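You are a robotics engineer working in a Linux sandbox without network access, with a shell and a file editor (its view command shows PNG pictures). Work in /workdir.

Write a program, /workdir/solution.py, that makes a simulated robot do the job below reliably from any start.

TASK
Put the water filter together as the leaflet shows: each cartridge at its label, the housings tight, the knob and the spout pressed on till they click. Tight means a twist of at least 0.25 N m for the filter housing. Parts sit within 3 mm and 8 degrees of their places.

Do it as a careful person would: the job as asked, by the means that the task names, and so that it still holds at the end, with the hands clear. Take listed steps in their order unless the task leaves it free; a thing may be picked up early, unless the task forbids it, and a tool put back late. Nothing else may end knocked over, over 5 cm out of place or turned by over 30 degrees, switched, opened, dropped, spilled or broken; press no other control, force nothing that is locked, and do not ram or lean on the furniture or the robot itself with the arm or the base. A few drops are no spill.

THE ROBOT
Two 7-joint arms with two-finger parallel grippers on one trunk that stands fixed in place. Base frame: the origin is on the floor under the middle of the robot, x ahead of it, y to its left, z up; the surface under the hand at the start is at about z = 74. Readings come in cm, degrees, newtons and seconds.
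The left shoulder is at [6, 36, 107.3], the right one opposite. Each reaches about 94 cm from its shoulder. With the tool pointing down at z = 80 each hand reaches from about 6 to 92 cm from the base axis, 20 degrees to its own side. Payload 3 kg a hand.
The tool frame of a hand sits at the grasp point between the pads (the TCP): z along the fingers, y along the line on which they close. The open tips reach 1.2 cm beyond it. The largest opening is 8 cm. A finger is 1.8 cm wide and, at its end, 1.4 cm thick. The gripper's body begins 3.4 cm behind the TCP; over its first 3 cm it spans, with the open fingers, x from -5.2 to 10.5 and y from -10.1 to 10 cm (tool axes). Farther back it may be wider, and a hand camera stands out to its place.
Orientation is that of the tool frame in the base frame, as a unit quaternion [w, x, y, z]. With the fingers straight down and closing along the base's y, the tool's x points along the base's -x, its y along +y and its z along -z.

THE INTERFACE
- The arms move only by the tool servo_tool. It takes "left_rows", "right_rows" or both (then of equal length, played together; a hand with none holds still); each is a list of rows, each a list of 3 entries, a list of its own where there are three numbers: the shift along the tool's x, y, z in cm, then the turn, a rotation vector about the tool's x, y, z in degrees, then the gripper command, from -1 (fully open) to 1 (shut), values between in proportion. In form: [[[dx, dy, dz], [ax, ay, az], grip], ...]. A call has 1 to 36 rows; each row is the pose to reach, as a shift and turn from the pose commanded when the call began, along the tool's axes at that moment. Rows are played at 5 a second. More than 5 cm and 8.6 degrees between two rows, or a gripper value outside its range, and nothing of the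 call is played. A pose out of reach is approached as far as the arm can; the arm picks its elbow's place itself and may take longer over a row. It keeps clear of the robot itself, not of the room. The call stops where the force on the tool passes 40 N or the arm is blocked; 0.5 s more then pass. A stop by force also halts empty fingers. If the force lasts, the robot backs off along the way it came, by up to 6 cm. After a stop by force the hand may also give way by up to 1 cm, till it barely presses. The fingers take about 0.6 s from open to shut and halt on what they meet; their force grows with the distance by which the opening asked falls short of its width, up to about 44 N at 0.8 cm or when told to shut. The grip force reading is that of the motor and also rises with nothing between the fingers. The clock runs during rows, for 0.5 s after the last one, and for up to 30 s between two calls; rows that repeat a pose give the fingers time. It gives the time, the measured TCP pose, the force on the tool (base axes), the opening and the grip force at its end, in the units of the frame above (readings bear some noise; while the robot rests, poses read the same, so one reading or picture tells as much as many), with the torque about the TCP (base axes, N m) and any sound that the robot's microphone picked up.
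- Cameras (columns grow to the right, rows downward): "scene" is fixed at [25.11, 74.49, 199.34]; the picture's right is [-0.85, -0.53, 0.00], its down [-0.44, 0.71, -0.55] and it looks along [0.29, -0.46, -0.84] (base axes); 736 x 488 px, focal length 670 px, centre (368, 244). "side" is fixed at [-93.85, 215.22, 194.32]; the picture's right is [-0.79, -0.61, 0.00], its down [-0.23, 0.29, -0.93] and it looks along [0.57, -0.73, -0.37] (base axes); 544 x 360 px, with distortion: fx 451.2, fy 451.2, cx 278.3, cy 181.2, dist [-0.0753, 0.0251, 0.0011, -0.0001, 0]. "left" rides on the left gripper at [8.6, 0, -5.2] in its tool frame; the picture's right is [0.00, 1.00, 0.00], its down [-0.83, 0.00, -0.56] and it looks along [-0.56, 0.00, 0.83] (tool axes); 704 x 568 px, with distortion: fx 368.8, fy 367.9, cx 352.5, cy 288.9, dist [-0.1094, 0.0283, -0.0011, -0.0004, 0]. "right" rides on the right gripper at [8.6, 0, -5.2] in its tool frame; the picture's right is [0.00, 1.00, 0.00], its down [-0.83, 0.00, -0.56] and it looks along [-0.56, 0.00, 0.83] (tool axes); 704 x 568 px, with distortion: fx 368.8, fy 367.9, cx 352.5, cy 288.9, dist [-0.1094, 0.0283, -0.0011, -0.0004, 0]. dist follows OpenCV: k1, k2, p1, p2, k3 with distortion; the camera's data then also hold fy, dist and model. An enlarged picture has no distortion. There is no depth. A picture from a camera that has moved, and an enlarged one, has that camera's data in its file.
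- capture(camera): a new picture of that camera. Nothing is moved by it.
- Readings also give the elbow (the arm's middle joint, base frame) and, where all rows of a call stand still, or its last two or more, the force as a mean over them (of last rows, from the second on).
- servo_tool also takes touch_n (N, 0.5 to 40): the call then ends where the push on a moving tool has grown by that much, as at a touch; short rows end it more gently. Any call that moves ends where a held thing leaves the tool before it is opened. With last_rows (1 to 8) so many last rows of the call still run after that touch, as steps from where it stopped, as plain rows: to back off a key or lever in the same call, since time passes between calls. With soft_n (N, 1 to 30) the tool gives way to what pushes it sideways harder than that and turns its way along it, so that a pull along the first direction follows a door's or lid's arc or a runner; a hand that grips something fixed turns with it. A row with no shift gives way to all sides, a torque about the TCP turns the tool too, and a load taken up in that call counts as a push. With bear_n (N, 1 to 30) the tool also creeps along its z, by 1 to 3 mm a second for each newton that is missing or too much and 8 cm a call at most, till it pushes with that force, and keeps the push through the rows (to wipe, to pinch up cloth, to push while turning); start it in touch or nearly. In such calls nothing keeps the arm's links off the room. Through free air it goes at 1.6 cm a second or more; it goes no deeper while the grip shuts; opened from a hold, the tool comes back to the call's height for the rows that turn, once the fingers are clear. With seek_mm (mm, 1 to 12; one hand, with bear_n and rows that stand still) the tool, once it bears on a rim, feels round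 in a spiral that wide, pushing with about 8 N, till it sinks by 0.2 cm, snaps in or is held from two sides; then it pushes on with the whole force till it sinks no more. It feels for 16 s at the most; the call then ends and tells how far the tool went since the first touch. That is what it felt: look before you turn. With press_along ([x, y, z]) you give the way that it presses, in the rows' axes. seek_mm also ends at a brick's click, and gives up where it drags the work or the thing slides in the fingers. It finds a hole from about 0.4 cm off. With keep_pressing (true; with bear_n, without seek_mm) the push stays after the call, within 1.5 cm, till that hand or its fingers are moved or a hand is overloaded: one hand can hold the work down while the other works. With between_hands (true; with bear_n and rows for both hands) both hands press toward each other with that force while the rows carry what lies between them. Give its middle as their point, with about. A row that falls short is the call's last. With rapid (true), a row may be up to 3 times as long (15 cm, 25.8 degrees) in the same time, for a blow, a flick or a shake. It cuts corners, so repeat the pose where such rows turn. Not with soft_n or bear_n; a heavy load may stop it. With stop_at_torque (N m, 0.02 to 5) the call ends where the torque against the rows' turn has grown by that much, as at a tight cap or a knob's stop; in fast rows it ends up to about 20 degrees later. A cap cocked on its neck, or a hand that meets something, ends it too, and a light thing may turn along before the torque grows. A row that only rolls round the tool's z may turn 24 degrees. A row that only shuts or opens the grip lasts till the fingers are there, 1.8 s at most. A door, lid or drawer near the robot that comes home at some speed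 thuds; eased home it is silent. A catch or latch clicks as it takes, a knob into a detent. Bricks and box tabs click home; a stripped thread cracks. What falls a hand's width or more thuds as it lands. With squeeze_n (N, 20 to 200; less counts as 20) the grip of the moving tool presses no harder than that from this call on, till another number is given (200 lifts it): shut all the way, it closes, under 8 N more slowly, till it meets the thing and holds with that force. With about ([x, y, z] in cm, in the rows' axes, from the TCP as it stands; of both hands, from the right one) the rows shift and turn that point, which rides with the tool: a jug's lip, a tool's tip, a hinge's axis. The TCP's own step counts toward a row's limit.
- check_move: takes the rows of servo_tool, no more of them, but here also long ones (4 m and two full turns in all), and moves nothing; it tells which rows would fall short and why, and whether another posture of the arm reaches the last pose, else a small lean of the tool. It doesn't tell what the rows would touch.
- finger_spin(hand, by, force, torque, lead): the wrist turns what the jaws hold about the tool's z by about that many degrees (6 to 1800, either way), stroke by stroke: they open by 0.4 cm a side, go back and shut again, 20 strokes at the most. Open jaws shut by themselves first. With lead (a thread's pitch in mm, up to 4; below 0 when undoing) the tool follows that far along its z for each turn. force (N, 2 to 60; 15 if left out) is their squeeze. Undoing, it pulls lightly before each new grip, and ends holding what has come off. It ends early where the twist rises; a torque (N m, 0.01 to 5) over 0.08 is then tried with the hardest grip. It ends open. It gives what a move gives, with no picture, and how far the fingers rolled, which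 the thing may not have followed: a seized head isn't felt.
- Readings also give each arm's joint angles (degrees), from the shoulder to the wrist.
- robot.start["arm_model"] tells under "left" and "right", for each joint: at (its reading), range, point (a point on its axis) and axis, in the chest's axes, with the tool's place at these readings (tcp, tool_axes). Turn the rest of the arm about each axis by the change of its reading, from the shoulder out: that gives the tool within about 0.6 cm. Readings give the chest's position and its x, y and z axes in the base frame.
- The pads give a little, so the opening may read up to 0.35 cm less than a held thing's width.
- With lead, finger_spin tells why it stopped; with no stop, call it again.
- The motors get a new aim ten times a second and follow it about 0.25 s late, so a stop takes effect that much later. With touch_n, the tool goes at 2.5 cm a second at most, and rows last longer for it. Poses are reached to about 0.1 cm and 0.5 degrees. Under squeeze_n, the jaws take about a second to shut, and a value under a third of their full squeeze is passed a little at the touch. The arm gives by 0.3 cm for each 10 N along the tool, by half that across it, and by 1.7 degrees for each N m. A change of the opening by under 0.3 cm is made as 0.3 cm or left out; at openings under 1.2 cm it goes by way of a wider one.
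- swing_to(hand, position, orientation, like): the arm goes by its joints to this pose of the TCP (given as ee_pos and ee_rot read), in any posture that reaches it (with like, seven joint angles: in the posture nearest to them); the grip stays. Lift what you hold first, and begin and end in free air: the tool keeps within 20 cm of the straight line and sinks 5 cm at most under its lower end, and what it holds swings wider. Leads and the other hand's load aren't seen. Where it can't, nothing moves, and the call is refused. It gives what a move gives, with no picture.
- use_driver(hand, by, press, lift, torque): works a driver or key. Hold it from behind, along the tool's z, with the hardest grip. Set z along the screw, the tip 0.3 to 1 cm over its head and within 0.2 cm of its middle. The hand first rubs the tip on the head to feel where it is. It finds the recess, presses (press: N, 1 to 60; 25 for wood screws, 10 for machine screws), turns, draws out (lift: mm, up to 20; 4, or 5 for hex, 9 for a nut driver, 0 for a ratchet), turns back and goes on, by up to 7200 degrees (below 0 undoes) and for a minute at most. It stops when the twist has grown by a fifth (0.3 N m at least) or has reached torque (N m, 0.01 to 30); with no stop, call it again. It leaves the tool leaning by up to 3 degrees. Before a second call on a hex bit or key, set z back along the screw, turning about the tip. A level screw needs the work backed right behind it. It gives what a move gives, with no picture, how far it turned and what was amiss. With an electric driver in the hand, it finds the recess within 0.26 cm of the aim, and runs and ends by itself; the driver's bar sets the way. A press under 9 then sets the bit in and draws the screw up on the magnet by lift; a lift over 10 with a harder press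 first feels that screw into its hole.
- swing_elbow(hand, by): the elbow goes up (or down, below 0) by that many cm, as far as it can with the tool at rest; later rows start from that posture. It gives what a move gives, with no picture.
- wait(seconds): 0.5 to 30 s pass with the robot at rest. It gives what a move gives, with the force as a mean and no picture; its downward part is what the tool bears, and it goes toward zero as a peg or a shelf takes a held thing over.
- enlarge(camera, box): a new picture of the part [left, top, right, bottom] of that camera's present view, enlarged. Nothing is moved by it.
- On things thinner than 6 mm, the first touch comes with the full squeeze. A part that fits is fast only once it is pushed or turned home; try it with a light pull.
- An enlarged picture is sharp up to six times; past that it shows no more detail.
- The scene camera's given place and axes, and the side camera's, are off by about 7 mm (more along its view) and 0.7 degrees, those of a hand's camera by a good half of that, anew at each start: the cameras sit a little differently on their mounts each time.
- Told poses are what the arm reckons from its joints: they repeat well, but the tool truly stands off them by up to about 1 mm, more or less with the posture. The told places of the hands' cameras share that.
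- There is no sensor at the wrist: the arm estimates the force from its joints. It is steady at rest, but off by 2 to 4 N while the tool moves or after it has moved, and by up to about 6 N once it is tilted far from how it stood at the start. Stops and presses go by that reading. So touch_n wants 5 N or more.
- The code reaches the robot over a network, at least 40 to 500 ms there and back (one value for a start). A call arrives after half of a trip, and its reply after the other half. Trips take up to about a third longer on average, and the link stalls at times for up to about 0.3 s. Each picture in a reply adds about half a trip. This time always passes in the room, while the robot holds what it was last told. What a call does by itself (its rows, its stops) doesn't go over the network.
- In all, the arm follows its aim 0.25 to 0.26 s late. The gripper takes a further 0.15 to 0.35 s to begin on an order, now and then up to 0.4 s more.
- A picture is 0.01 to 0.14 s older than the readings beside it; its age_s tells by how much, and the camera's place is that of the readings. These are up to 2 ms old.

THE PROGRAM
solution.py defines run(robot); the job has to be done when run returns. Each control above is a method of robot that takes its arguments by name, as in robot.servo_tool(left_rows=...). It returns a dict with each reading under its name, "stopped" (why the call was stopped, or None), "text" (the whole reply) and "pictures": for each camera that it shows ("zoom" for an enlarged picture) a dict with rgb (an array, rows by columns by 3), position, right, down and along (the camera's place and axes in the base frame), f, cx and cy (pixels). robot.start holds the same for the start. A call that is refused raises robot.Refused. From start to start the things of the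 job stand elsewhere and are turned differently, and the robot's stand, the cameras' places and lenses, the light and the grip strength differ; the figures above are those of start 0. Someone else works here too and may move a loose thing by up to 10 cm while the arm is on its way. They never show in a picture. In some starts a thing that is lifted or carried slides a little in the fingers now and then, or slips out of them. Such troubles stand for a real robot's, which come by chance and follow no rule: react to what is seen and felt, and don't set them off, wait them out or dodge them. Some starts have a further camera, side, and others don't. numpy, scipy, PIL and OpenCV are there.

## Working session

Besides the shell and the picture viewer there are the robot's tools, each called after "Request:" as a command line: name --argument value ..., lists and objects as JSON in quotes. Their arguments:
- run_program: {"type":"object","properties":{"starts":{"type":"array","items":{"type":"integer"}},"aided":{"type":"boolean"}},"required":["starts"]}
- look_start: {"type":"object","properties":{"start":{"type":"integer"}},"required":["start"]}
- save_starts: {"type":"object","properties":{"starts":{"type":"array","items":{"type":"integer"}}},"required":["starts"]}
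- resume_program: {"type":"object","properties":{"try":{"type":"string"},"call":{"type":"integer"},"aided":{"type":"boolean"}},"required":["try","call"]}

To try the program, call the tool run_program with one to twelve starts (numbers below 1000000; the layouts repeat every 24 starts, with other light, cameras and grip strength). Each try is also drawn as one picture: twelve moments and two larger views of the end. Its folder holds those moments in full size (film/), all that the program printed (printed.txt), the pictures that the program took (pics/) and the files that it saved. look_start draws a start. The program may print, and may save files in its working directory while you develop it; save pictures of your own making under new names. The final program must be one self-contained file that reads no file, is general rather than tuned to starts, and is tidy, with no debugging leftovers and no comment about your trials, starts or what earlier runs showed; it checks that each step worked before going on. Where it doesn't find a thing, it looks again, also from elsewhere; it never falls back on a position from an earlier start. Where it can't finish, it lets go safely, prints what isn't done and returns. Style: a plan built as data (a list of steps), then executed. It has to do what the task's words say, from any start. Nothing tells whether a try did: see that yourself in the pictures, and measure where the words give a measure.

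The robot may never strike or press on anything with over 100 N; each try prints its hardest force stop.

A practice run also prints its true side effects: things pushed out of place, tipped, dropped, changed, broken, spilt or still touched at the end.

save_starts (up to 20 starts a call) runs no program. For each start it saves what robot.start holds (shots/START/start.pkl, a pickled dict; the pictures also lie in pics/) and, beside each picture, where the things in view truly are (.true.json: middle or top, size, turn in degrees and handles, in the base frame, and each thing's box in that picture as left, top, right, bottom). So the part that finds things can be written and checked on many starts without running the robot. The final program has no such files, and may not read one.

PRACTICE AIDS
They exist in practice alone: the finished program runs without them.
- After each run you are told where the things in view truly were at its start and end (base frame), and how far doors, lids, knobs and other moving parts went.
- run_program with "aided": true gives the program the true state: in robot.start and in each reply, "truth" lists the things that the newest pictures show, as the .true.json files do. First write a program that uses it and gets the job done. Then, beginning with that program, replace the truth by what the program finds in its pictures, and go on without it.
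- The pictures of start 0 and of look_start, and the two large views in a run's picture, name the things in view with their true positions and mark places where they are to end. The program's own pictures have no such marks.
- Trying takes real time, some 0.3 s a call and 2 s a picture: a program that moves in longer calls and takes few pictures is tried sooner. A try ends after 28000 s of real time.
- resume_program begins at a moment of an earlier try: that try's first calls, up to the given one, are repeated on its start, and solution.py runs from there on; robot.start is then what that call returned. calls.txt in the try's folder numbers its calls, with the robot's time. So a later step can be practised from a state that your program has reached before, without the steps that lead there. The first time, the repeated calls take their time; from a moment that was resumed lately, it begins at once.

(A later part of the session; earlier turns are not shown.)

```bash
cd /workdir; cat src/30_vision.py src/40_shapes.py
```

```text
# -------------------------------------------------------------------------------------- vision

TO_TONES = np.float32([[1, 0, 0], [-1, -1, 1], [0, 1, 0]])
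FIXED = 1e-3
MOUNT_SPREAD = (0.3, 0.3, 0.6, 0.3, 0.3, 0.3)


BLUE, GREEN, YELLOW, RED, BLACK, WHITE, GLASS, PALE, WOOD, PINE, TINTED, NOT_PINE = range(12)


def ramp(value, zero, one):
    return np.clip((value - zero) / (one - zero), 0, 1)


def colour_shares(tones):
    """How far tones are each of the colours above, from 0 to 1."""
    red, blue, light = np.moveaxis(tones, -1, 0)
    wood = ramp(red - blue, 0.25, 0.55)
    is_blue = ramp(blue - red, 0.05, 0.35) * ramp(blue, -0.05, 0.1)
    green = ramp(-red, 0.12, 0.3) * ramp(-blue, 0.05, 0.2)
    yellow = ramp(-blue - 1.5 * red, 0.15, 0.4) * ramp(-blue, 0.45, 0.65)
    pale = (1 - wood) * (1 - is_blue) * (1 - green)
    white = pale * ramp(red - blue, 0.35, 0.2) * ramp(light, -1.1, -0.6)
    glass = ramp(red - blue, 0.55, 0.35) * (1 - green) * ramp(-light, 0.2, 0.5)
    pine = wood * ramp(-red - blue, 0.01, 0.08) * ramp(red / (0.01 + abs(blue)), 0.9, 0.75) * (1 - yellow)
    is_red = ramp(red + blue, 0.17, 0.35) * ramp(red, 0.3, 0.5)
    return is_blue, green, yellow, is_red, pale * ramp(-light, 1.0, 1.4), white, glass, pale, wood, pine, 1 - white, 1 - pine


class View:
    """One undistorted picture of a hand's camera.

    Its tones are log red over green, log blue over green and log green, against the white of
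    the camera's first picture.
    """

    def __init__(self, picture, arm):
        left, _, right = np.linalg.svd(np.array([picture["right"], picture["down"], picture["along"]]).T)
        self.told, self.arm, self.tool = Pose(np.array(picture["position"]), left @ right), arm, arm.pose
        self.focal, self.middle = picture["f"], np.array([picture["cx"], picture["cy"]]) - 0.5
        self.rgb = cv2.GaussianBlur(picture["rgb"].astype(np.float32), (0, 0), 0.6) + 5
        self.size = np.array(self.rgb.shape[1::-1])
        self.update()
        if arm.white is None:
            logs = np.log(self.rgb).reshape(-1, 3)
            arm.white = np.median(logs[np.argsort(logs[:, 2])[int(0.96 * len(logs)):int(0.99 * len(logs))]], 0)
        self.open = np.ones(self.rgb.shape[:2], np.uint8)
        fingers = finger_balls(arm.width)[:, :3] * (1.25, 1, 1)
        for side, (low, high) in product((-1, 1), ((-1.2, 2), (-4, -1))):
            piece = fingers[(side * fingers[:, 1] > 0) & (low < fingers[:, 2]) & (fingers[:, 2] < high)]
            self.cover(arm.pose.place(piece), 0.2)
        self.cover(arm.pose.place(lattice((-2, 2.2), (-10, 10), (-3.4,))), 0.1)

    def update(self):
        self.pose = self.told.nudged(self.arm.mount)

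    def project(self, points):
        local = self.pose.local(points)
        return local[..., :2] * (self.focal / np.maximum(local[..., 2:], 0.5)) + self.middle

    def cover(self, points, margin):
        """Sets aside the pixels in and round the outline of these points."""
        if len(points):
            hull = cv2.convexHull(np.clip(self.project(points), -2e4, 2e4).astype(np.int32))
            scale = self.focal / length(points - self.pose.p).mean()
            cv2.fillConvexPoly(self.open, hull, 0)
            cv2.polylines(self.open, [hull], True, 0, max(1, int(2 * margin * scale)))

    def without(self, bodies):
        """The same picture with these sets of points set aside."""
        view = copy(self)
        view.shares, view.open = self.shares, self.open.copy()
        for points in bodies:
            if (self.pose.local(points)[:, 2] > 1).all():
                view.cover(points, 0.15)
        return view

    def shows(self, pixels):
        index = np.clip(pixels + 0.5, 0, self.size - 1).astype(int)
        return (np.abs(pixels - self.size / 2) < self.size / 2 - 4).all(-1) & (self.open[index[..., 1], index[..., 0]] > 0)

    def colours(self, pixels):
        flat = pixels.reshape(-1, 2).astype(np.float32)
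        grid = np.resize(flat, (len(flat) // 512 + 1, 512, 2))
        colours = cv2.remap(self.rgb, grid, None, cv2.INTER_LINEAR, borderMode=cv2.BORDER_REPLICATE)
        return colours.reshape(-1, 3)[:len(flat)].reshape(*pixels.shape[:-1], 3)

    def tones(self, points):
        """The tones at these points, and which of them are in sight."""
        pixels = self.project(points)
        return (np.log(self.colours(pixels)) - self.arm.white) @ TO_TONES, self.shows(pixels)

    @cached_property
    def shares(self):
        tones = (np.log(self.rgb) - self.arm.white) @ TO_TONES
        return np.stack([(255 * share).astype(np.uint8) for share in colour_shares(tones)], -1)

    def shades(self, points, colours):
        """How far these points show the colours asked for, and which of them are in sight."""
        pixels = self.project(points)
        index = np.clip(pixels + 0.5, 0, self.size - 1).astype(int)
        return self.shares[index[..., 1], index[..., 0], colours] / 255, self.shows(pixels)

    def edges(self, points, tangents, reach):
        """The nearest strong edge across each outline point, averaged along its tangent's length.

        Gives its offset in cm, the direction of that offset, and its strength (0 for none).
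        """
        sight = points - self.pose.p
        across = unit(np.cross(sight, tangents))
        pixels = self.project(points)
        scale = self.project(points + 0.01 * across) - pixels
        run = self.project(points + tangents) - pixels
        normal = unit(np.stack([-run[:, 1], run[:, 0]], 1))
        scale = (scale * normal).sum(1) / 0.01
        span = max(reach * np.abs(scale).mean(), 1.5)
        blur = max(span / 5, 0.7, self.focal / 900)
        steps = np.arange(-24, 25) * (span + 2 * blur) / 24
        line = pixels[:, None] + normal[:, None] * steps[:, None]
        colours = self.colours(line + np.linspace(-1, 1, 5)[:, None, None, None] * run[:, None]).mean(0)
        tones = colours / colours.mean(1, keepdims=True) @ TO_TONES * (1, 1, 0.45)
        pitch = steps[1] - steps[0]
        slope = length(gaussian_filter1d(tones, blur / pitch, axis=1, order=1, mode="nearest")) * blur / pitch * 2.5
        peaks = (slope[:, 1:-1] > slope[:, :-2]) & (slope[:, 1:-1] >= slope[:, 2:]) & (np.abs(steps[1:-1]) <= span)
        best = (slope[:, 1:-1] * peaks * np.exp(-0.5 * (steps[1:-1] / span) ** 2)).argmax(1) + 1
        before, top, after = (slope[np.arange(len(best)), best + k] for k in (-1, 0, 1))
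        offset = steps[best] + pitch * np.clip(0.5 * (before - after) / np.minimum(before - 2 * top + after, -1e-9), -1, 1)
        return offset / scale, across, top * peaks.any(1)


def unhidden(points, eye, solids):
    """Which points have a free line of sight to the eye."""
    ray = points[:, None] + unit(eye - points)[:, None] * np.geomspace(0.3, 16, 16)[:, None]
    free = np.ones(len(points), bool)
    for solid in solids:
        if len(points) and solid.distance(ray[0, 8]) < 22:
            free &= solid.distance(ray).min(1) > 0
    return free


def fit_outline(pose, outline, views, spread, reaches, solids=(), hub=None, calibrate=False):
    """Moves a pose till the outline lies on the pictures' edges.

    outline(eye) gives points and tangents in the pose's axes; spread tells how far the pose may
    be off along and about them, or those of hub. With calibrate, the camera's mount is corrected
    as well. Gives the pose and the share of the outline in sight that lies on edges.
    """
    hub = hub or pose
    inner = hub.inverse().times(pose)
    spread = np.concatenate([spread, MOUNT_SPREAD if calibrate else []])
    change, share = np.zeros(len(spread)), 0.0
    if calibrate:
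        change[6:] = views[0].arm.mount
    for reach in reaches:
        now, rows, offsets, weights, noises = hub.nudged(change).times(inner), [], [], [], []
        for view in views:
            points, tangents = outline(now.local(view.pose.p))
            points, tangents = now.place(points), tangents @ now.R.T
            keep = view.shows(view.project(points)) & unhidden(points, view.pose.p, solids)
            if keep.sum() < 4:
                continue
            points = points[keep]
            offset, across, strength = view.edges(points, tangents[keep], reach)
            row = [across @ hub.R, np.radians(np.cross(points - hub.nudged(change).p, across)) @ hub.R]
            if calibrate:
                row += [-across @ view.pose.R, -np.radians(np.cross(points - view.pose.p, across)) @ view.pose.R]
            rows.append(np.hstack(row))
            offsets.append(offset)
            weights.append(ramp(strength, 0.03, 0.15))
            noises.append(np.hypot(max(reach / 4, 0.03), 0.4 * length(points - view.pose.p) / view.focal))
        if not rows:
            return now, 0.0
        rows, offsets, weights, noises = (np.concatenate(each) for each in (rows, offsets, weights, noises))
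        step = np.zeros(len(spread))
        for _ in range(6):
            misfit = (offsets - rows @ step) / noises
            trust = weights / (1 + misfit ** 2) ** 1.5 / noises ** 2 / 3
            step = np.linalg.solve(rows.T @ (rows * trust[:, None]) + np.diag(spread ** -2.0),
                                   rows.T @ (trust * offsets) - change / spread ** 2)
        change += step
        share = (weights * (np.abs(misfit) < 2)).sum() / (len(weights) + 8)
        if calibrate:
            views[0].arm.mount = change[6:].copy()
            for view in views:
                view.update()
    return hub.nudged(change).times(inner), share


def centre_camera(arm, views):
    """Shifts the camera's mount sideways till the two pads show where they are."""
    points, tangents = join([segment((0.9, y, -0.3), (0.9, y, 0.8), 6) for y in np.array([-1, 1]) * (arm.width / 2 + 0.95)])
    for reach in (0.35, 0.2):
        shifts = []
        for view in views:
            offset, across, _ = view.edges(view.tool.place(points), tangents @ view.tool.R.T, reach)
            shifts.append((offset / (across @ view.pose.R[:, 0])).reshape(2, -1))
        arm.mount[0] -= np.median(np.hstack(shifts), 1).mean()
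        for view in views:
            view.update()


def join(pieces):
    return tuple(np.concatenate(each) for each in zip(*pieces))


def segment(start, end, count):
    start, end = np.array(start, float), np.array(end, float)
    return start + np.outer((np.arange(count) + 0.5) / count, end - start), np.tile((end - start) / count, (count, 1))


def spokes(count):
    angles = np.arange(count) * 2 * np.pi / count
    return np.stack([np.cos(angles), np.sin(angles), 0 * angles], 1)


def rim(eye, centre, radius, half=0, count=32):
    """A level circle: all of it, its half that faces the eye (1) or the other half (-1)."""
    out = spokes(count)
    points = centre + radius * out
    keep = half * (out * unit(eye - points)).sum(1) >= 0
    return points[keep], 0.08 * radius * np.cross(Z, out)[keep]


def flanks(eye, centre, radius, low, high, count):
    """The two straight edges of an upright cylinder's outline."""
    toward = (eye - centre) * (1, 1, 0)
    if length(toward) < radius + 1.5:
        return np.zeros((0, 3)), np.zeros((0, 3))
    apart = np.degrees(np.arccos(radius / length(toward)))
    feet = [centre + radius * heading(bearing(toward) + side * apart) for side in (-1, 1)]
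    return join([segment(foot + low * Z, foot + high * Z, count) for foot in feet])


class Skin(NamedTuple):
    """Points on and round a thing, with the way each faces, the colour it shows and its weight."""
    points: np.ndarray
    normals: np.ndarray
    colours: np.ndarray
    weights: np.ndarray


def patch(points, normals, colour, weight):
    points = np.array(points, float).reshape(-1, 3)
    return points, np.broadcast_to(normals, points.shape), np.full(len(points), colour), np.full(len(points), weight / len(points))


def band(radius, heights, colour, weight):
    return patch([radius * spokes(12) + z * Z for z in heights], np.tile(spokes(12), (len(heights), 1)), colour, weight)


def face(z, radii, colour, weight):
    return patch([radius * spokes(12) + z * Z for radius in radii], np.sign(z) * Z, colour, weight)


def skin_of(*patches):
    return Skin(*join(patches))


def likeness(poses, skin, views):
    """For a stack of poses: the share of the skin that shows its colours, and in how many views it is seen."""
    axes = poses.R.transpose(0, 2, 1)
    points, normals = poses.p[:, None] + skin.points @ axes, skin.normals @ axes
    total, looks = np.zeros((2, len(points)))
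    for view in views:
        facing = np.maximum((normals @ unit(view.pose.p - poses.p)[..., None])[..., 0], 0) * skin.weights
        facing /= facing.sum(1, keepdims=True) + 1e-9
        shares, seen = view.shades(points, skin.colours)
        total += (facing * seen * shares).sum(1)
        looks += (facing * seen).sum(1)
    return total / (looks + 0.15), looks


def climb(pose, rate, spread, rounds=9):
    """The pose near this one that rate(poses) puts highest, by ever narrower sampling; and its rating."""
    draws = np.random.default_rng(0).normal(size=(rounds, 60, 6)) * spread
    for narrowing, changes in zip(np.geomspace(1, 0.15, rounds), draws):
        changes = narrowing * changes
        ratings = rate(Pose(pose.place(changes[:, :3]), pose.R @ turn(changes[:, 3:])))
        pose = pose.nudged(changes[np.argsort(ratings)[-7:]].mean(0))
    return pose, rate(stack([pose]))[0]


def spot(skin, views, places, yaws):
    """The level pose, near one of these places and yaws, at which a skin matches best; and its likeness."""
    def rate(poses):
        return likeness(poses, skin, views)[0]

    ratings = np.array([rate(Pose(places, turn(yaw * Z)[None])) for yaw in yaws])
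    spread = (1, 1, 0, 0, 0, 3 if len(yaws) > 1 else 0)
    return max((climb(level(*places[ratings[k].argmax()], yaws[k]), rate, spread) for k in np.argsort(ratings.max(1))[-3:]),
               key=lambda found: found[1])


# ---------------------------------------------------------------------------- what stands about

TABLE = 74.0
BOARD_TOP = TABLE + 1.2
PEG_SHOULDER = TABLE + 2.1
BASE_TOP = TABLE + 3.5

# The base's axes: x along it toward the spout's end, y away from the labels, z from its top.
NECKS = [np.array([x, 0.0, 0.0]) for x in (-12.0, -3.5, 5.0)]
LABELS = [neck - 4.7 * Y for neck in NECKS]
STEM = np.array([12.5, 3.6, 0.0])
SOCKET = np.array([12.5, -2.8, 0.0])
HOLDER = np.array([7.5, -2.2, 0.0])
SLOPE = np.array([0.0, 9.6, 26.5])


@dataclass(eq=False)
class Shape:
    """How a thing looks and what room it takes, in its own axes."""
    name: str
    skin: Skin
    outline: Callable
    solids: list


def frame(half_x, half_y, step=2.5):
    """Points along the sides of a level rectangle."""
    xs, ys = (np.linspace(-half, half, int(2 * half / step) + 2) for half in (half_x, half_y))
    return np.vstack([lattice(xs, (-half_y, half_y), (0,)), lattice((-half_x, half_x), ys[1:-1], (0,))])


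def rectangle(middle, half_x, half_y, step):
    corners = np.array([(-1, -1, 0), (1, -1, 0), (1, 1, 0), (-1, 1, 0)]) * (half_x, half_y, 0) + middle
    return join([segment(corners[k - 1], corners[k], round(2 * (half_y, half_x)[k % 2] / step) + 2) for k in range(4)])


def board(name, solids):
    skin = skin_of(patch([frame(11.2, 9.2), frame(11.2, 9.2) * 0.8], Z, PINE, 1), patch(frame(13, 11), Z, NOT_PINE, 0.6))
    return Shape(name, skin, lambda eye: rectangle(0, 12, 10, 1), [block((-12, -10, -1.2), (12, 10, 0)), *solids])


ROOM = Shape(
    "room",
    skin_of(*[patch(np.vstack([lattice(np.arange(-55, -3, 3), side * np.array([0.7, 2]), (0,)),
                               lattice(side * np.array([-0.7, -2]), np.r_[3:30:2, 92:115:2], (0,))]), Z, colour, 1)
              for side, colour in ((1, WOOD), (-1, PALE))]),
    lambda eye: join([segment(-55 * X, 0 * X, 40), segment(0 * Y, 118 * Y, 80)]),
    [block((-82, -9, -50), (9, 200, 0)), block((0.8, -9, -50), (50, 200, 200)), block((-150, -50, -50), (9, -0.8, 200))])

LEAFLET = Shape(
    "leaflet",
    skin_of(patch([x * X + 0.04 * SLOPE for x in np.linspace(-20.3, 20.3, 15)], Z, WHITE, 1),
            patch(lattice(np.linspace(-20, 20, 15), (-0.8, -2), (0,)), Z, WOOD, 0.7),
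            *[patch([side * x * X + share * SLOPE for side in (-1, 1) for share in np.arange(0.03, 0.4, 0.05)], Z, colour, 0.6)
              for x, colour in ((19, WHITE), (20.5, WHITE), (22, TINTED))]),
    lambda eye: join([segment(-21 * X, 21 * X, 40), *[segment(x * X, x * X + SLOPE, 20) for x in (-21, 21)]]),
    [block((-21, 0, 0), (21, length(SLOPE), 0)).moved(Pose(foot * Y, swing(Y, SLOPE * (1, side, 1))))
     for foot, side in ((0, 1), (2 * SLOPE[1], -1))] + [block((-21, 4.8, 0), (21, 14.4, 13))])

BASE = Shape(
    "base",
    skin_of(patch(frame(15.3, 5.9), Z, WHITE, 1), patch(frame(17, 7.5), Z, TINTED, 0.6),
            patch(lattice(np.linspace(-14, 9, 12), (-3.3,), (0,)), Z, WHITE, 0.3),
            patch([label + (x, y, 0) for label in LABELS for x in (-3.1, 0, 3.1) for y in (-0.6, 0.6)], Z, TINTED, 0.5),
            patch(frame(19, 10) - 3.5 * Z, Z, WOOD, 0.5)),
    lambda eye: join([rectangle(label, 3.5, 0.89, 0.55) for label in LABELS]),
    [block((-16, -6.5, -3.5), (16, 6.5, 0)), post(STEM, 0.4, 1.6), post(SOCKET, 1.08, 2.2),
     *[post(neck, radius, height) for neck in NECKS for radius, height in ((2.33, 1.3), (0.5, 2.8))]])

SEAL_BOARD = board("seal board", [post((x, -5, 0), *size) for x in (-8.5, 0, 8.5) for size in ((2.72, 0.9), (2.2, 1.25))])
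SPOUT_BOARD = board("spout board", [post(HOLDER, 1.1, 3.5)])
```

```bash
cd /workdir; cat src/50_parts.py src/60_scene.py
```

```text
# ----------------------------------------------------------------------------------- the parts
# A part's axes: z along its axis, toward the end that is up when it is fitted; from its middle.

def surface(cylinder):
    ring = cylinder.radius * spokes(12 if cylinder.radius > 1 else 4) @ swing(Z, cylinder.axis).T
    return np.vstack([cylinder.centre + along * cylinder.axis + ring
                      for along in np.linspace(-cylinder.half, cylinder.half, int(cylinder.half * 1.2) + 2)])


@dataclass(eq=False)
class Kind(Shape):
    """A kind of part."""
    radius: float
    half: float
    colour: int                 # what it is spotted by
    anchors: tuple = (0.0,)     # where along its axis that colour is
    hole: float = 0.0           # the radius of a ring's hole
    reversible: bool = False
    holds: tuple = (0.0,)       # where along its axis it may be gripped; the first is for fitting it
    slant: float = 0.0          # how far the fingers may lean from its axis for that

    @cached_property
    def balls(self):
        """Points on its surface, as balls of no size."""
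        return np.pad(np.vstack([surface(solid) for solid in self.solids]), ((0, 0), (0, 1)))


def turned(walls, seams=(), holes=()):
    """The outline of a round part: its walls (radius, low, high), seams between colours, and holes in its ends."""
    def outline(eye):
        pieces = [flanks(eye, 0 * Z, radius, low, high, int(2 * (high - low)) + 1) for radius, low, high in walls]
        for radius, z in ((walls[0][0], walls[0][1]), (walls[-1][0], walls[-1][2])):
            pieces.append(rim(eye, z * Z, radius, -1 if z * (eye[2] - z) > 0 else 1))
        pieces += [rim(eye, z * Z, radius, 1) for radius, z in seams]
        pieces += [rim(eye, z * Z, radius, count=int(8 + 12 * radius)) for radius, z in holes
                   if np.sign(z) * unit(eye - z * Z)[2] > 0.3]
        return join(pieces)
    return outline


def cartridge(name, colour):
    return Kind(name, skin_of(band(1.85, (-3.7, -2, 0, 2, 3.7), colour, 1), face(4.75, (0.9, 1.6), WHITE, 0.5),
                              face(-4.75, (0.9, 1.6), WHITE, 0.5)),
                turned([(1.88, -4.75, -4.15), (1.85, -4.15, 4.15), (1.88, 4.15, 4.75)], [(1.87, -4.15), (1.87, 4.15)],
                       [(0.55, -4.6), (0.55, 4.6)]),
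                [post(-4.75 * Z, 1.9, 9.5)], 1.9, 4.75, colour, anchors=(-2.5, 0, 2.5), reversible=True,
                holds=(3.0, 0.0, -3.0), slant=30)


CARTRIDGES = [cartridge("sediment cartridge", YELLOW), cartridge("carbon cartridge", BLACK),
              cartridge("mineral cartridge", GREEN)]

HOUSING = Kind("housing",
               skin_of(band(2.8, (4.2, 5.3), BLUE, 1), face(5.65, (1, 2.5), BLUE, 1), face(-5.65, (2.3,), GLASS, 0.2),
                       band(2.6, (-5.2, -3.5, -1, 2), GLASS, 1.2)),
               turned([(2.79, -5.62, 4.0), (2.86, 4.0, 5.3), (2.77, 5.3, 5.6)], [(2.86, 4.0)]),
               [post(-5.62 * Z, 2.9, 11.24)], 2.9, 5.62, BLUE, anchors=(4.75,),
               holds=(4.6, 1.5, -1.5, -4.3))

KNOB = Kind("knob", skin_of(band(1.35, (-0.8, 0, 0.8), BLUE, 1), face(1.1, (0.7, 1.25), BLUE, 0.7), face(-1.1, (0.8, 1.25), BLUE, 0.7)),
            turned([(1.365, -1.01, 1.0)]), [post(-1.1 * Z, 1.4, 2.2)], 1.4, 1.1, BLUE, holds=(0.9, 0.0), slant=30)

COLLAR = Kind("collar",
              skin_of(*[face(z, radii, colour, weight) for z in (-0.7, 0.7)
                        for radii, colour, weight in (((1.3, 1.65), PALE, 1), ((0.75,), WOOD, 0.3), ((2.2,), WOOD, 0.7))]),
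              turned([(1.78, -0.68, 0.68)], holes=[(radius, z) for radius in (1.11, 1.8) for z in (-0.61, 0.61)]),
              [post(-0.7 * Z, 1.8, 1.4)], 1.8, 0.7, PALE, anchors=(0.7,), hole=1.15, reversible=True,
              holds=(0.9, 0.3), slant=30)

SEAL = Kind("seal", skin_of(face(0.2, (2.55, 2.75), RED, 1), face(-0.2, (2.55, 2.75), RED, 1)),
            turned([(2.9, -0.13, 0.13)]),
            [post(-0.2 * Z, 2.9, 0.4)], 2.9, 0.2, RED, anchors=(0.2,), hole=2.4, reversible=True,
            holds=(1.11, 0.7, 0.3))
SEAL_WALL = 2.58

SPOUT_LINE = np.array([(0, 0, -8.1), *[(0, -3.6 * (1 - np.cos(a)), 3.9 + 3.6 * np.sin(a)) for a in np.linspace(0, np.pi, 9)],
                       (0, -7.2, 2.4)])
SPOUT_GRIP = np.array([0, -0.45, 5.6])


def spout_outline(eye):
    points, tangents = join([segment(start, end, int(2 * length(end - start))) for start, end in zip(SPOUT_LINE, SPOUT_LINE[1:])])
    across = unit(np.cross(eye - points, tangents))
    return join([(points + side * across, 0.7 * tangents) for side in (-0.6, 0.6)] + [rim(eye, SPOUT_LINE[0], 0.6, 1, 24)])


SPOUT = Kind("spout", None, spout_outline, [rod(start, end, 0.6) for start, end in zip(SPOUT_LINE, SPOUT_LINE[1:])], 0.6, 8.1, PALE,
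             slant=20)


@dataclass(eq=False)
class Thing:
    shape: Shape
    pose: Pose

    def solids(self):
        return [solid.moved(self.pose) for solid in self.shape.solids]

    @property
    def balls(self):
        return np.pad(self.pose.place(self.shape.balls[:, :3]), ((0, 0), (0, 1)))

    @property
    def tilt(self):
        return angle_between(self.pose.R[:, 2], Z)


def seeds(kind, views, solids, low, high):
    """Places between two corners where the views agree on the kind's colour, the likeliest first."""
    heights = TABLE + (np.arange(0.4, 5.6, 0.55) if kind.hole else np.arange(1, 2 * kind.half + 5, 1.2))
    grid = np.stack(np.meshgrid(np.arange(low[0], high[0], 0.5), np.arange(low[1], high[1], 0.5), heights, indexing="ij"), -1)
    total, looks = np.zeros((2, *grid.shape[:3]), np.float32)
    for view in views:
        shares, seen = view.shades(grid.astype(np.float32), kind.colour)
        total += shares * seen
        looks += seen
    off = np.hypot(*np.mgrid[-4:4.1:0.5, -4:4.1:0.5])
    zones = [(off < 1.1, 1)]
    if kind.hole:
        zones = [((kind.hole < off) & (off < kind.radius), 1), (abs(off - kind.radius - 0.6) < 0.3, -0.7), (off < kind.hole - 0.4, -0.3)]
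    votes = cv2.filter2D(total / (looks + 0.7), -1, sum(weight * zone / zone.sum() for zone, weight in zones))
    points, votes = grid[votes > 0.15], votes[votes > 0.15]
    for solid in solids:
        if isinstance(solid, Box) or solid.radius > kind.hole:
            free = solid.distance(points) > -0.2
            points, votes = points[free], votes[free]
    while len(points):
        seed = points[votes.argmax()]
        yield seed
        apart = length((points - seed) * (1, 1, 0.6)) > 2.2
        points, votes = points[apart], votes[apart]


def rating(kind, views, solids):
    """Rates poses by their likeness, less for being sunk into things or afloat over them."""
    def rate(poses):
        gap = clearances(*carried(poses, kind.balls), solids).min(1, initial=5)
        return likeness(poses, kind.skin, views)[0] - 0.3 * np.maximum(-gap - 0.25, 0) - 0.15 * np.maximum(gap - 0.3, 0)
    return rate


def refit(kind, pose, views, solids):
    """The pose fitted to the part's edges, and the share of them found; less if it neither stands nor lies level."""
    tilting = min(12 / kind.half, 12)
    pose, share = fit_outline(pose, kind.outline, views, (0.6, 0.6, 0.6, tilting, tilting, FIXED), (0.5, 0.4, 0.3, 0.2, 0.15), solids)
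    axis = pose.R[:, 2] * (-1 if kind.reversible and pose.R[2, 2] < 0 else 1)
    flat = unit(axis * (1, 1, 0))
    standing = (np.eye(3) if axis[2] > 0 else DOWN, kind.half, (0.3, 0.3, FIXED, FIXED, FIXED, FIXED))
    lying = (np.stack([np.cross(Z, flat), Z, flat], 1), kind.radius - 0.05, (0.3, FIXED, 0.3, FIXED, tilting, FIXED))
    for (R, height, spread), floor in product((standing, lying), (TABLE, BOARD_TOP, PEG_SHOULDER, BASE_TOP)):
        if angle_between(axis, R[:, 2]) < 3 + 0.8 * tilting and abs(floor + height - pose.p[2]) < 0.4:
            rested = fit_outline(Pose(np.append(pose.p[:2], floor + height), R), kind.outline, views, spread, (0.3, 0.2, 0.15), solids)
            if rested[1] > share - 0.15:
                return rested
    return Pose(pose.p, swing(Z, axis)), share - 0.15


def hollow_end(pose, views, solids):
    """Which end of the knob shows its dark hole: 1 the upper, -1 the lower."""
    hollow = {}
    for end in (1, -1):
        contrasts = [(0.25, 0.05)]
        for view in views:
            points = pose.place(np.vstack([0.15 * spokes(6), 0.9 * spokes(12)]) + end * KNOB.half * Z)
            tones, seen = view.tones(points)
            facing = end * pose.R[:, 2] @ unit(view.pose.p - pose.p)
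            if seen.all() and facing > 0.25 and unhidden(points, view.pose.p, solids).all():
                contrasts.append((np.median(tones[6:, 2]) - tones[:6, 2].mean(), facing ** 2))
        values, weights = np.array(contrasts).T
        hollow[end] = np.average(values, weights=weights)
    return max(hollow, key=hollow.get)


def judged(kind, pose, views, solids):
    """The pose refitted, and its quality: over 1 for a part that is plainly there."""
    pose, share = refit(kind, pose, views, solids)
    if kind is KNOB and hollow_end(pose, views, solids) > 0:
        pose = Pose(pose.p, pose.R @ DOWN)
    return pose, share + rating(kind, views, solids)(stack([pose]))[0]


def search(kind, views, solids, low, high):
    """The pose and quality of the likeliest part of this kind between two corners."""
    axes = [Z] if kind.hole else [Z, -Z] + [heading(angle) for angle in range(0, 360, 15)]
    resting = np.array([swing(Z, axis) for axis in axes])
    tilting = min(30 / kind.half, 15)
    best = (None, 0.0)
    for seed in islice(seeds(kind, views, solids, low, high), 8):
        near = [solid for solid in solids if solid.distance(seed) < 2 * kind.half + 5]
        seeing = sorted((view for view in views if view.shows(view.project(seed))), key=lambda view: length(view.pose.p - seed))[:6]
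        rate = rating(kind, seeing, near)
        starts = [Pose(seed + rise * Z - anchor * R[:, 2], R) for rise in (-1, 0, 1) for anchor in kind.anchors for R in resting]
        ratings, tried = rate(stack(starts)), []
        for k in np.argsort(-ratings):
            if len(tried) < 4 and ratings[k] > 0.15 and all(angle_between(starts[k].R[:, 2], axis) > 35 for axis in tried):
                tried.append(starts[k].R[:, 2])
                pose, score = climb(starts[k], rate, (0.6, 0.6, 0.6, tilting, tilting, 0))
                if score > max(0.45, best[1] - 0.8):
                    best = max(best, judged(kind, pose, seeing, solids), key=lambda found: found[1])
        if best[1] > 1.45:
            break
    return best


# ----------------------------------------------------------------------------------- the scene

ON_LEVEL = (0.6, 0.6, FIXED, FIXED, FIXED, 3)
PLAIN = 1.15
STOCK = [HOUSING] * 3 + CARTRIDGES + [KNOB, SPOUT, COLLAR] + [SEAL] * 3


class Scene:
    """Where things are. The poses of fitted parts are in the base's axes."""

    def __init__(self):
        self.fixtures = {}
        self.loose = []
        self.fitted = []

    @property
    def base(self):
        return self.fixtures[BASE]

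    def parts(self, without=None):
        fitted = [Thing(part.shape, self.base.times(part.pose)) for part in self.fitted if part is not without]
        return fitted + [part for part in self.loose if part is not without]

    def solids(self, without=None):
        things = [Thing(shape, pose) for shape, pose in self.fixtures.items()] + self.parts(without)
        return [solid for thing in things for solid in thing.solids()]

    def masked(self, views, without=None):
        """The views with all other parts set aside."""
        bodies = [surface(part.solids()[-1]) for part in self.parts(without)]
        return [view.without(bodies) for view in views]

    def spot_base(self, views):
        pose, score = spot(BASE.skin, views, lattice(np.arange(48, 92, 1), np.arange(-28, 24, 1.5), (BASE_TOP,)), np.arange(-135, -44, 6))
        if score < 0.6:
            raise Setback("the base is not in sight")
        self.fixtures[BASE] = pose

    def find_base(self, views):
        """Finds the base where it was, or else anywhere on the table."""
        try:
            self.track_base(self.masked(views), [])
        except Setback:
            self.spot_base(views)
            self.track_base(self.masked(views), [])

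    def track_base(self, views, solids):
        pose, share = fit_outline(self.base, BASE.outline, views, ON_LEVEL, (0.7, 0.5, 0.3, 0.2, 0.12, 0.1), solids)
        if share < 0.55:
            raise Setback("the base is not where it was")
        self.fixtures[BASE] = pose

    def read_labels(self, views):
        """The cartridge that belongs on each neck, by its label's colour."""
        def share(kind, label):
            shares, seen = join([view.shades(self.base.place(label + frame(3.3, 0.7, 0.5)), kind.colour) for view in views])
            return shares[seen].mean()

        return max(permutations(CARTRIDGES), key=lambda kinds: sum(map(share, kinds, LABELS)))

    def find_fixtures(self, views):
        x, y, _ = self.base.p
        for shape, xs, ys, z, yaws in (
                (ROOM, np.arange(90, 130, 1), np.arange(-90, -40, 1), TABLE, [0]),
                (LEAFLET, np.arange(x + 5, x + 35, 1.5), np.arange(y - 20, y + 20, 2), TABLE, np.arange(-110, -69, 5)),
                (SEAL_BOARD, np.arange(48, 92, 2), np.arange(y + 15, y + 55, 2), BOARD_TOP, np.arange(-130, -49, 10)),
                (SPOUT_BOARD, np.arange(48, 92, 2), np.arange(y - 55, y - 15, 2), BOARD_TOP, np.arange(-130, -49, 10))):
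            pose, score = spot(shape.skin, views, lattice(xs, ys, (z,)), yaws)
            if score < 0.6:
                raise Setback(f"the {shape.name} is not in sight")
            self.fixtures[shape] = pose

    def refit_fixtures(self, views):
        for shape in (ROOM, LEAFLET, SEAL_BOARD, SPOUT_BOARD):
            self.fixtures[shape] = fit_outline(self.fixtures[shape], shape.outline, views, ON_LEVEL, (1, 0.7, 0.5, 0.3))[0]

    def find_parts(self, views):
        """Finds all parts that are not fitted."""
        self.loose, wanted = [], list(STOCK)
        for part in self.fitted:
            wanted.remove(part.shape)
        for kind in wanted:
            pose, quality = self.find(kind, self.masked(views), self.solids(), (30, self.fixtures[ROOM].p[1]), (self.fixtures[ROOM].p[0], 66))
            if quality > PLAIN - 0.15:
                self.loose.append(Thing(kind, pose))

    def find(self, kind, views, solids, low, high):
        if kind is not SPOUT:
            return search(kind, views, solids, low, high)
        board = self.fixtures[SPOUT_BOARD]
        return judged_spout(Pose(board.place(HOLDER + SPOUT.half * Z), board.R), views, solids)

    def track(self, part, views):
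        """Finds a part again at or near its place."""
        views, solids = self.masked(views, part), self.solids(part)
        if part.shape is SPOUT:
            pose, quality = judged_spout(part.pose, views, solids)
        else:
            pose, quality = max(judged(part.shape, part.pose, views, solids),
                                search(part.shape, views, solids, part.pose.p - 6, part.pose.p + 6), key=lambda found: found[1])
        if quality < PLAIN:
            raise Setback(f"the {part.shape.name} is not where it was")
        part.pose = pose

    def confirm(self, part, view):
        """Corrects a part's place by a picture from just above it."""
        kind, views, solids = part.shape, self.masked([view], part), self.solids(part)
        spread = (0.06, 0.06, FIXED, FIXED, FIXED, 2) if kind is SPOUT else (0.3, 0.3, FIXED, FIXED, FIXED, 4 if 20 < part.tilt < 160 else FIXED)
        pose, share = fit_outline(part.pose, kind.outline, views, spread, (0.5, 0.35, 0.25, 0.15, 0.1), solids, level(*part.pose.p))
        if share < 0.3 or length(pose.p - part.pose.p) > 0.7:
            raise Setback(f"the {kind.name} is not where it was")
        part.pose = pose

    def see_held(self, arm, view):
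        """Corrects how the held part sits between the fingers."""
        kind, start = arm.held.shape, arm.pose.times(arm.held.pose)
        spread = {SEAL: (0.15, 0.03, 0.2, 3, 4, FIXED), SPOUT: (0.1, 0.03, 0.05, 1, 2, FIXED)}.get(kind, (0.4, 0.03, 0.4, FIXED, 5, FIXED))
        pose, share = fit_outline(start, kind.outline, [view], spread, (0.6, 0.45, 0.3, 0.2, 0.12, 0.1), hub=arm.pose)
        if share < 0.3:
            raise Setback(f"the {kind.name} is not seen in the fingers")
        arm.held.pose = arm.pose.inverse().times(pose)

    def check_seat(self, part, views):
        kind, seat = part.shape, self.base.times(part.pose)
        spread = {COLLAR: (0.2, 0.2, 0.3, FIXED, FIXED, FIXED), SPOUT: (0.1, 0.1, 0.2, 1, 1, 8)}.get(kind, (0.3, 0.3, 0.4, 5, 5, FIXED))
        askew = [seat.nudged(np.r_[0.4 * low + 0.7 * Z, 14 * np.cross(Z, low)]) for low in spokes(6)] + [seat.shifted(1.3 * Z)]
        pose, share = max((fit_outline(start, kind.outline, views, spread, (0.5, 0.4, 0.3, 0.2, 0.15, 0.1), self.solids())
                           for start in [seat] + askew * (kind is SEAL)), key=lambda found: found[1])
        if share < (0.5 if kind is SEAL else 0.25) or length(pose.p - seat.p) > 0.35 or length(turn_vector(seat.R.T @ pose.R)) > 6:
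            raise Setback(f"the {kind.name} does not sit at its place")


def at_rest(kind, pose):
    """The pose in which a part comes to rest on the table when it is let go of in this one."""
    axis = pose.R[:, 2]
    if abs(axis[2]) > 0.7:
        return Pose(np.append(pose.p[:2], TABLE + kind.half), swing(Z, np.sign(axis[2]) * Z))
    return Pose(np.append(pose.p[:2], TABLE + kind.radius), swing(Z, unit(axis * (1, 1, 0))))


def judged_spout(pose, views, solids):
    pose, share = fit_outline(pose, SPOUT.outline, views, (0.4, 0.4, 0.03, 1.5, 1.5, 10), (0.6, 0.5, 0.4, 0.3, 0.2, 0.15), solids)
    return pose, 0.85 + share
```

```bash
cd /workdir; cat src/70_planning.py src/80_fitting.py
```

```text
# ------------------------------------------------------------------------------------ planning

RISES = (0, 2.5, 6)
TWISTS = np.arange(0, 360, 7.5)
WORK_PLACE = (48, 0)
STROKE = 1.6            # in radii of the part that is rolled


class Grip(NamedTuple):
    """The tool's pose in a part's axes, how far the fingers open for it, and how ill it serves."""
    pose: Pose
    opening: float
    cost: float = 0.0


class Move(NamedTuple):
    """One arm meets a part at one pose of its tool, opened so far, and leaves it at another."""
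    cost: float
    arm: Arm
    part: Thing
    opening: float
    pick: Pose
    put: Pose


def about_z(pose, twists):
    """The stack of this pose turned about z by each angle."""
    turns = turn(np.outer(twists, Z))
    return Pose(turns @ pose.p, turns @ pose.R)


def grips(kind, final):
    """The grips that keep the hand's body off a part; with final, only those from which it can be fitted."""
    pitches = np.arange(-kind.slant, kind.slant + 1, 10)
    opening = 2 * kind.radius + 1.4
    if kind is SPOUT:
        return [Grip(Pose(SPOUT_GRIP, tool_axes(-90, pitch)), opening) for pitch in pitches]
    if kind is SEAL:
        options = [(0, kind.holds[0])] if final else product(range(-40, 41, 20), kind.holds)
        return [Grip(Pose(side * SEAL_WALL * Y, tool_axes(0, pitch)).nudged(np.array([0, 0, -hold, 0, 0, 0])), 1.7, 4 * hold + abs(pitch) / 20)
                for (pitch, hold), side in product(options, (-1, 1))]
    options = product(pitches, kind.holds[:1], (0,)) if final else product(
        range(-180, 180, 10), kind.holds, (0, 0.5, 0.9) if kind.half < 2 else (0, 0.8))
    found = [Grip(Pose(hold * Z, tool_axes(0, pitch)).nudged(np.array([0, 0, -back, 0, 0, 0])), opening,
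                  5 * back * abs(np.sin(np.radians(pitch))) * (kind.half > 2))
             for pitch, hold, back in options if hold * np.cos(np.radians(pitch)) + back < max(1.0, 2 * kind.half)]
    if 1 < kind.half < 2 and not final:
        found.append(Grip(Pose(-0.3 * X, np.stack([Y, Z, X], 1)), opening))
    return [grip for grip in found if clearances(*carried(stack([grip.pose]), BODY_BALLS), kind.solids).min() > -0.1]


def best_picks(arm, part, options, solids):
    """For each grip that the arm can take: its cost, the grip and the tool's pose; the cheapest first."""
    kind = part.shape
    ends = [part.pose, Pose(part.pose.p, part.pose.R @ DOWN)][:1 + kind.reversible]
    found = {}
    for end, (number, grip) in product(ends, enumerate(options)):
        local = about_z(grip.pose, [0] if kind is SPOUT else TWISTS)
        places, turns = end.place(local.p), end.R @ local.R
        for k in np.flatnonzero((turns[:, 2, 2] < -0.45) & (abs(turns[:, 2, 1]) < 0.52)):
            found.setdefault(grip.opening, []).append((number, Pose(places[k], turns[k])))
    picks = []
    for opening, some in found.items():
        poses = stack([pose for _, pose in some])
        costs = arm.strain(poses, solids, opening, RISES) + 6 * abs(poses.R[:, 2, 1]) + (arm.chain.twist(poses) / 120) ** 2
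        picks += [(cost + options[number].cost, number, pose) for cost, (number, pose) in zip(costs, some) if cost < np.inf]
    best = {}
    for cost, number, pose in sorted(picks, key=lambda pick: pick[0]):
        best.setdefault(number, (cost, options[number], pose))
    return list(best.values())


def fittings(arm, kind, grip, seat, solids):
    """The tool's poses that put a part so gripped at its seat, and their costs; the camera should face the labels."""
    local = about_z(grip.pose, [0] if kind is SPOUT else TWISTS)
    poses = Pose(seat.place(local.p), seat.R @ local.R)
    return poses, arm.strain(poses, solids, grip.opening - 0.5, RISES) + 1.5 * (1 + poses.R[:, :, 0] @ seat.R[:, 1])


def stagings(arm, kind, grip, places, solids):
    """The tool's poses that set a part so gripped on the table, standing if that can be, and their costs."""
    slack = 26 if kind.half < 2 else 2
    poses, costs = [], []
    for lean in range(-70, 71, 10):
        part = Pose(0 * Z, tool_axes(0, lean)).times(grip.pose.inverse())
        tilt = angle_between(part.R[:, 2], Z)
        tilt = min(tilt, 180 - tilt) if kind.reversible else tilt
        if min(tilt, abs(tilt - 90)) <= slack and (tilt < 45 or not kind.hole):
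            height = TABLE - part.place(kind.balls[:, :3])[:, 2].min()
            if kind.hole:
                height = max(height, TABLE + tip_depth(tool_axes(0, lean)))
            for place, twist in product(places, TWISTS[::2]):
                poses.append(Pose(np.append(place[:2], height) - turn(twist * Z) @ (part.p * (1, 1, 0)), tool_axes(twist, lean)))
                crosswise = abs((turn(twist * Z) @ part.R[:, 2])[0])
                costs.append(place[2] + (tilt / 10 if tilt < 45 else 12 + abs(tilt - 90) / 10 + 3 * crosswise))
    if not poses:
        return None, np.array([np.inf])
    poses = stack(poses)
    return poses, arm.strain(poses, solids, grip.opening, RISES[::2]) + costs + (arm.chain.twist(poses) / 150) ** 2


def room_at(places, solids):
    """How far these places on the table are from all that stands on it."""
    points = places * (1, 1, 0) + (TABLE + 1.5) * Z
    return np.min([gaps for solid in solids if (gaps := solid.distance(points)).max() > 2], 0)


def free_places(scene, part):
    """A few roomy places on the table for both arms to reach: x, y and a cost."""
    places = lattice(np.arange(42, 56, 3), np.arange(-16, 17, 4), (0,))
    room = room_at(places, scene.solids(part))
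    places[:, 2] = 6 * ramp(room, 12, 5) + length(places[:, :2] - WORK_PLACE) / 12
    return places[np.argsort(places[:, 2] + 99 * (room < 4.5))[:2]]


def carrying_moves(scene, arm, part, options, endings):
    """Moves that begin with one of these grips and end at the best of the poses that endings gives for it."""
    solids, found = scene.solids(part), []
    for cost, grip, pick in best_picks(arm, part, options, solids):
        if all(cost < move.cost - 1 for move in found):
            puts, costs = endings(grip, pick, solids)
            k = costs.argmin()
            if costs[k] < np.inf:
                found.append(Move(cost + costs[k], arm, part, grip.opening, pick, puts.item(k)))
    return found


def mending_moves(scene, arm, part, seat):
    """The fingers at the low and the high side of a seal that lies askew on its neck, and then on either side of the neck."""
    off = (part.pose.p - seat.p) * (1, 1, 0)
    if part.shape is not SEAL or length(off) > 2.2:
        return []
    opening, low = 2 * SEAL.radius + 0.8, unit(off + 3 * part.pose.R[:, 2] * (1, 1, 0))
    picks = Pose(np.tile([*part.pose.p[:2], BASE_TOP + TIP + 0.15], (len(TWISTS), 1)), turn(np.outer(TWISTS, Z)) @ DOWN)
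    costs = arm.strain(picks, scene.solids(part), opening, RISES) + 15 * abs(picks.R[:, :, 0] @ low)
    k = (costs + (arm.chain.twist(picks) / 120) ** 2).argmin()
    return [Move(costs[k], arm, part, opening, picks.item(k), picks.item(k).shifted(-off))] if costs[k] < np.inf else []


def moves_to_seat(scene, arm, part, seat):
    if part.shape is SEAL and part.tilt > 1:
        return []
    return carrying_moves(scene, arm, part, grips(part.shape, True),
                          lambda grip, pick, solids: fittings(arm, part.shape, grip, seat, solids))


def moves_to_table(scene, arm, part):
    places = free_places(scene, part)
    return carrying_moves(scene, arm, part, grips(part.shape, False),
                          lambda grip, pick, solids: stagings(arm, part.shape, grip, places, solids))


def hopping_moves(scene, arm, part):
    """Short moves that take a seal across its outside and lay it on the table nearby."""
    def landings(grip, pick, solids):
        shifts = np.vstack([reach * spokes(18) for reach in (7, 10, 13, 17)])
        turns = np.tile(pick.R, (len(shifts), 1, 1))
        puts = Pose((pick.p + shifts) * (1, 1, 0) + (TABLE + tip_depth(pick.R)) * Z, turns)
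        costs = length(shifts) / 2 + length(puts.p[:, :2] - WORK_PLACE) / 7 + 20 * ramp(room_at(puts.p, solids), 5, 3)
        costs += arm.strain(puts, solids, grip.opening, RISES)
        for share in (0.25, 0.5, 0.75):
            costs += arm.strain(Pose(pick.p + share * shifts + RISES[1] * Z, turns), solids, grip.opening) / 3
        return puts, costs

    across = [Grip(Pose((0.25 + abs(pitch) / 75) * Z, tool_axes(0, pitch)), 2 * SEAL.radius + 0.9, abs(pitch) / 10)
              for pitch in range(-20, 21, 10)]
    return carrying_moves(scene, arm, part, across, landings) if part.shape is SEAL else []


def strokes_to_grip(scene, arm, part, way):
    """How many strokes roll a lying part along way till it can be gripped; None if it meets something first."""
    kind, solids = part.shape, scene.solids(part)
    now = clearances(*carried(stack([level(0, 0, 0)]), part.balls), solids)[0]
    for strokes in range(1, 6):
        rolled = Thing(kind, part.pose.shifted(strokes * STROKE / 2 * kind.radius * way))
        if (clearances(*carried(stack([level(0, 0, 0)]), rolled.balls), solids)[0] < np.minimum(now, 0) - 0.4).any():
            return None
        if best_picks(arm, rolled, grips(kind, False), solids):
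            return strokes
    return None


def fingertips_at(points):
    """The stack of tool poses, leaning and turned in many ways, that put the lowest corner of the shut fingers at these points."""
    leans = [0 * Z] + [lean * heading(side) for lean in (20, 35, 50) for side in range(0, 360, 30)]
    turns = np.array([turn(lean) @ tool_axes(twist) for lean, twist in product(leans, TWISTS[::2])])
    corners = (turns @ (np.tanh(-10 * turns[:, 2]) * (0.9, 1.3, TIP))[..., None])[..., 0]
    return Pose(np.vstack([point - corners for point in points]), np.tile(turns, (len(points), 1, 1)))


def rolling_moves(scene, arm, part):
    """Strokes of the fingertips over a lying part that roll it out of a tight place."""
    kind, axis, solids, found = part.shape, part.pose.R[:, 2], scene.solids(part), []
    if kind.half < 2 or abs(axis[2]) > 0.3:
        return found
    for way in np.outer((1, -1), unit(np.cross(Z, axis))):
        strokes = strokes_to_grip(scene, arm, part, way)
        if strokes is None:
            continue
        picks = fingertips_at(part.pose.p + kind.radius * (0.95 * Z - 0.3 * way) + np.outer((-0.4, 0, 0.4), kind.half * axis))
        puts = picks.shifted(STROKE * kind.radius * way)
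        costs = arm.strain(picks, solids, 0, RISES) + 2 * abs(picks.R[:, :, 1] @ way) + abs(part.pose.local(picks.p)[:, 2]) / 2
        live = costs < np.inf
        costs[live] += arm.strain(puts.item(live), solids, 0, RISES) if live.any() else 0
        k = costs.argmin()
        if costs[k] < np.inf:
            found.append(Move(costs[k] + 5 * strokes, arm, part, 0, picks.item(k), puts.item(k)))
    return found


def viewpoints(arm, points, solids, hiding, count):
    """Poses from which the arm's camera sees these points well, from different sides."""
    target = points.mean(0)
    options = lattice((21, 27, 35, 45), np.arange(-90, 136, 22.5), (15, 30, 45))
    poses = stack([viewpoint(target, *option) for option in options])
    eyes = poses.p + poses.R @ CAMERA_PLACE
    costs = arm.strain(poses, solids, FULL_OPENING) + options[:, 0] / 6 + abs(options[:, 2] - 32) / 20 + (options[:, 1] / 90) ** 2
    costs[clearances(*carried(poses, finger_balls(FULL_OPENING)), solids).min(1) < 2.5] = np.inf
    for k in np.flatnonzero(costs < np.inf):
        costs[k] += 10 * (1 - unhidden(points, eyes[k], hiding).mean())
    chosen = []
    while len(chosen) < count and costs.min() < np.inf:
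        k = costs.argmin()
        chosen.append(poses.item(k))
        costs = costs + 8 * ramp(angle_between(eyes - target, eyes[k] - target), 42, 10)
    return chosen


# ---------------------------------------------------------------------- what the hands do close up

def take_firmly(arm, kind):
    arm.grip(0, squeeze_n=40)
    for _ in range(5):
        arm.pause()
        if arm.read("gripper_force") > 10:
            break
    if not max(2 * min(kind.radius, kind.half) - 0.6, 0.3) < arm.width < 2 * kind.radius + 0.3:
        raise Setback(f"the fingers missed the {kind.name}")


def take_by_wall(arm, kind):
    """Pinches the wall of the soft ring, with the fingertips as low as they go."""
    arm.line(arm.pose.shifted(0.12 * arm.pose.R[:, 2]))
    take_firmly(arm, kind)


def take_lightly(arm):
    """Closes just so far that the soft ring is held and stays round."""
    opening = 2 * SEAL.radius - 0.07
    for _ in range(16):
        arm.grip(opening, squeeze_n=200)
        if arm.read("gripper_force") < 3.5:
            arm.pause()
        force = arm.read("gripper_force")
        if 0.7 < force < 3.5:
            return
        opening += 0.013 if force > 2 else -0.017
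        arm.grip(opening + 0.6)
    raise Setback("the seal could not be held")


def work_down(arm, goal, low):
    """Pushes a seal's low side in to its neck, then strokes the high side down off the neck's rim."""
    arm.line(goal, step=0.3, touch_n=8)
    arm.grip(2 * SEAL.radius - 0.05, squeeze_n=200)
    arm.grip(2 * SEAL.radius + 0.6)
    arm.line(goal.shifted(2.3 * Z), step=0.8)
    arm.grip(5.3)
    arm.line(goal.shifted(0.5 * low + 2.3 * Z))
    arm.line(goal.shifted(0.5 * low + 0.3 * Z), step=0.2, touch_n=5)
    arm.line(arm.pose.shifted(-0.55 * low), step=0.04, bear_n=7, press_along=downward(arm))
    arm.line(arm.pose.shifted(RISES[-1] * Z), step=1.2)


def let_go(arm, rise):
    arm.held = None
    arm.grip(max(arm.source.opening - 0.3, arm.width))
    arm.line(arm.pose.shifted(rise * way_up(arm.pose.R)), step=1.2)


def aim(arm, put, target):
    """The tool's pose near put that brings the held part's axis and middle to target's."""
    axis = put.R @ arm.held.pose.R[:, 2]
    R = swing(axis, np.sign(axis @ target.R[:, 2]) * target.R[:, 2]) @ put.R
    return Pose(target.p - R @ arm.held.pose.p, R)


def downward(arm):
    return (arm.pose.R.T @ -Z).tolist()


def lower(arm, goal):
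    """Lowers the tool toward goal and a little beyond, till it touches; gives its height over goal."""
    arm.line(goal.shifted(-0.5 * Z), step=0.4, touch_n=6)
    check_hold(arm)
    return arm.pose.p[2] - goal.p[2]


def check_hold(arm):
    if arm.lost_hold or arm.width < 0.3:
        raise Setback(f"the {arm.held.shape.name} slipped out of the fingers")


def slip_on(arm, goal):
    """Lowers the held part onto or into its place, feeling for the way where it meets a rim."""
    for _ in range(3):
        if lower(arm, goal) < 0.4:
            return
        arm.play([arm.pose] * 4, bear_n=8, seek_mm=4, press_along=downward(arm))
        goal = Pose(np.append(arm.pose.p[:2], goal.p[2]), goal.R)
    raise Setback(f"the {arm.held.shape.name} does not go on")


def lay_round(arm, goal):
    """Brings a seal as far down over its neck as the finger inside it lets it."""
    arm.line(goal, step=0.5, touch_n=7)
    arm.settle(goal)
    check_hold(arm)


def screw_on(arm, goal):
    slip_on(arm, goal)
    for _ in range(4):
        arm.order("finger_spin", hand=arm.name, by=720, force=25, torque=0.4, lead=3)
        arm.opening = arm.width
        tight = "rose to the torque" in arm.reply["text"]
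        if tight:
            break
    if tight and arm.pose.p[2] > goal.p[2] - 0.3:
        arm.order("finger_spin", hand=arm.name, by=-720, force=35, torque=0.8, lead=-3)
        take_firmly(arm, HOUSING)
        arm.line(arm.pose.shifted(10 * Z), step=0.8, touch_n=12)
        arm.unwind()
        raise Setback("the housing sits cocked on its neck")
    let_go(arm, 8)
    arm.unwind()
    if not tight:
        raise Setback("the housing does not get tight")


def press_on(arm, goal):
    arm.clicked = False
    slip_on(arm, goal)
    for force in (25, 30):
        arm.play([arm.pose] * 15, bear_n=force, press_along=downward(arm))
        if arm.clicked:
            return
    raise Setback(f"the {arm.held.shape.name} does not click")


class Step(NamedTuple):
    """One part to fit. Heights are counted from its seat, where its middle ends in the base's axes."""
    panel: int          # on the leaflet
    name: str
    kind: Kind          # None for the cartridge that the label at this seat asks for
    seat: np.ndarray
    entry: float        # the height at which it is just clear of what it goes on
    rest: float         # the height to which it is lowered
    fit: Callable


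PLAN = [
    *[Step(2, f"seal round neck {k + 1}", SEAL, NECKS[k] + 0.2 * Z, 2.8, 2.9, lay_round) for k in (2, 1, 0)],
    *[Step(3, f"cartridge at label {k + 1}", None, NECKS[k] + 4.75 * Z, 2.8, 0, slip_on) for k in (0, 1, 2)],
    *[Step(4, f"housing tight on neck {k + 1}", HOUSING, NECKS[k] + 6.05 * Z, 9.1, 0.75, screw_on) for k in (0, 1, 2)],
    Step(5, "knob clicked on its stem", KNOB, STEM + 1.1 * Z, 1.6, 0.3, press_on),
    Step(6, "collar over the socket", COLLAR, SOCKET + 0.7 * Z, 2.2, 0.1, slip_on),
    Step(7, "spout clicked into the socket", SPOUT, SOCKET + 8.1 * Z, 2.2, 0.1, press_on),
]
```

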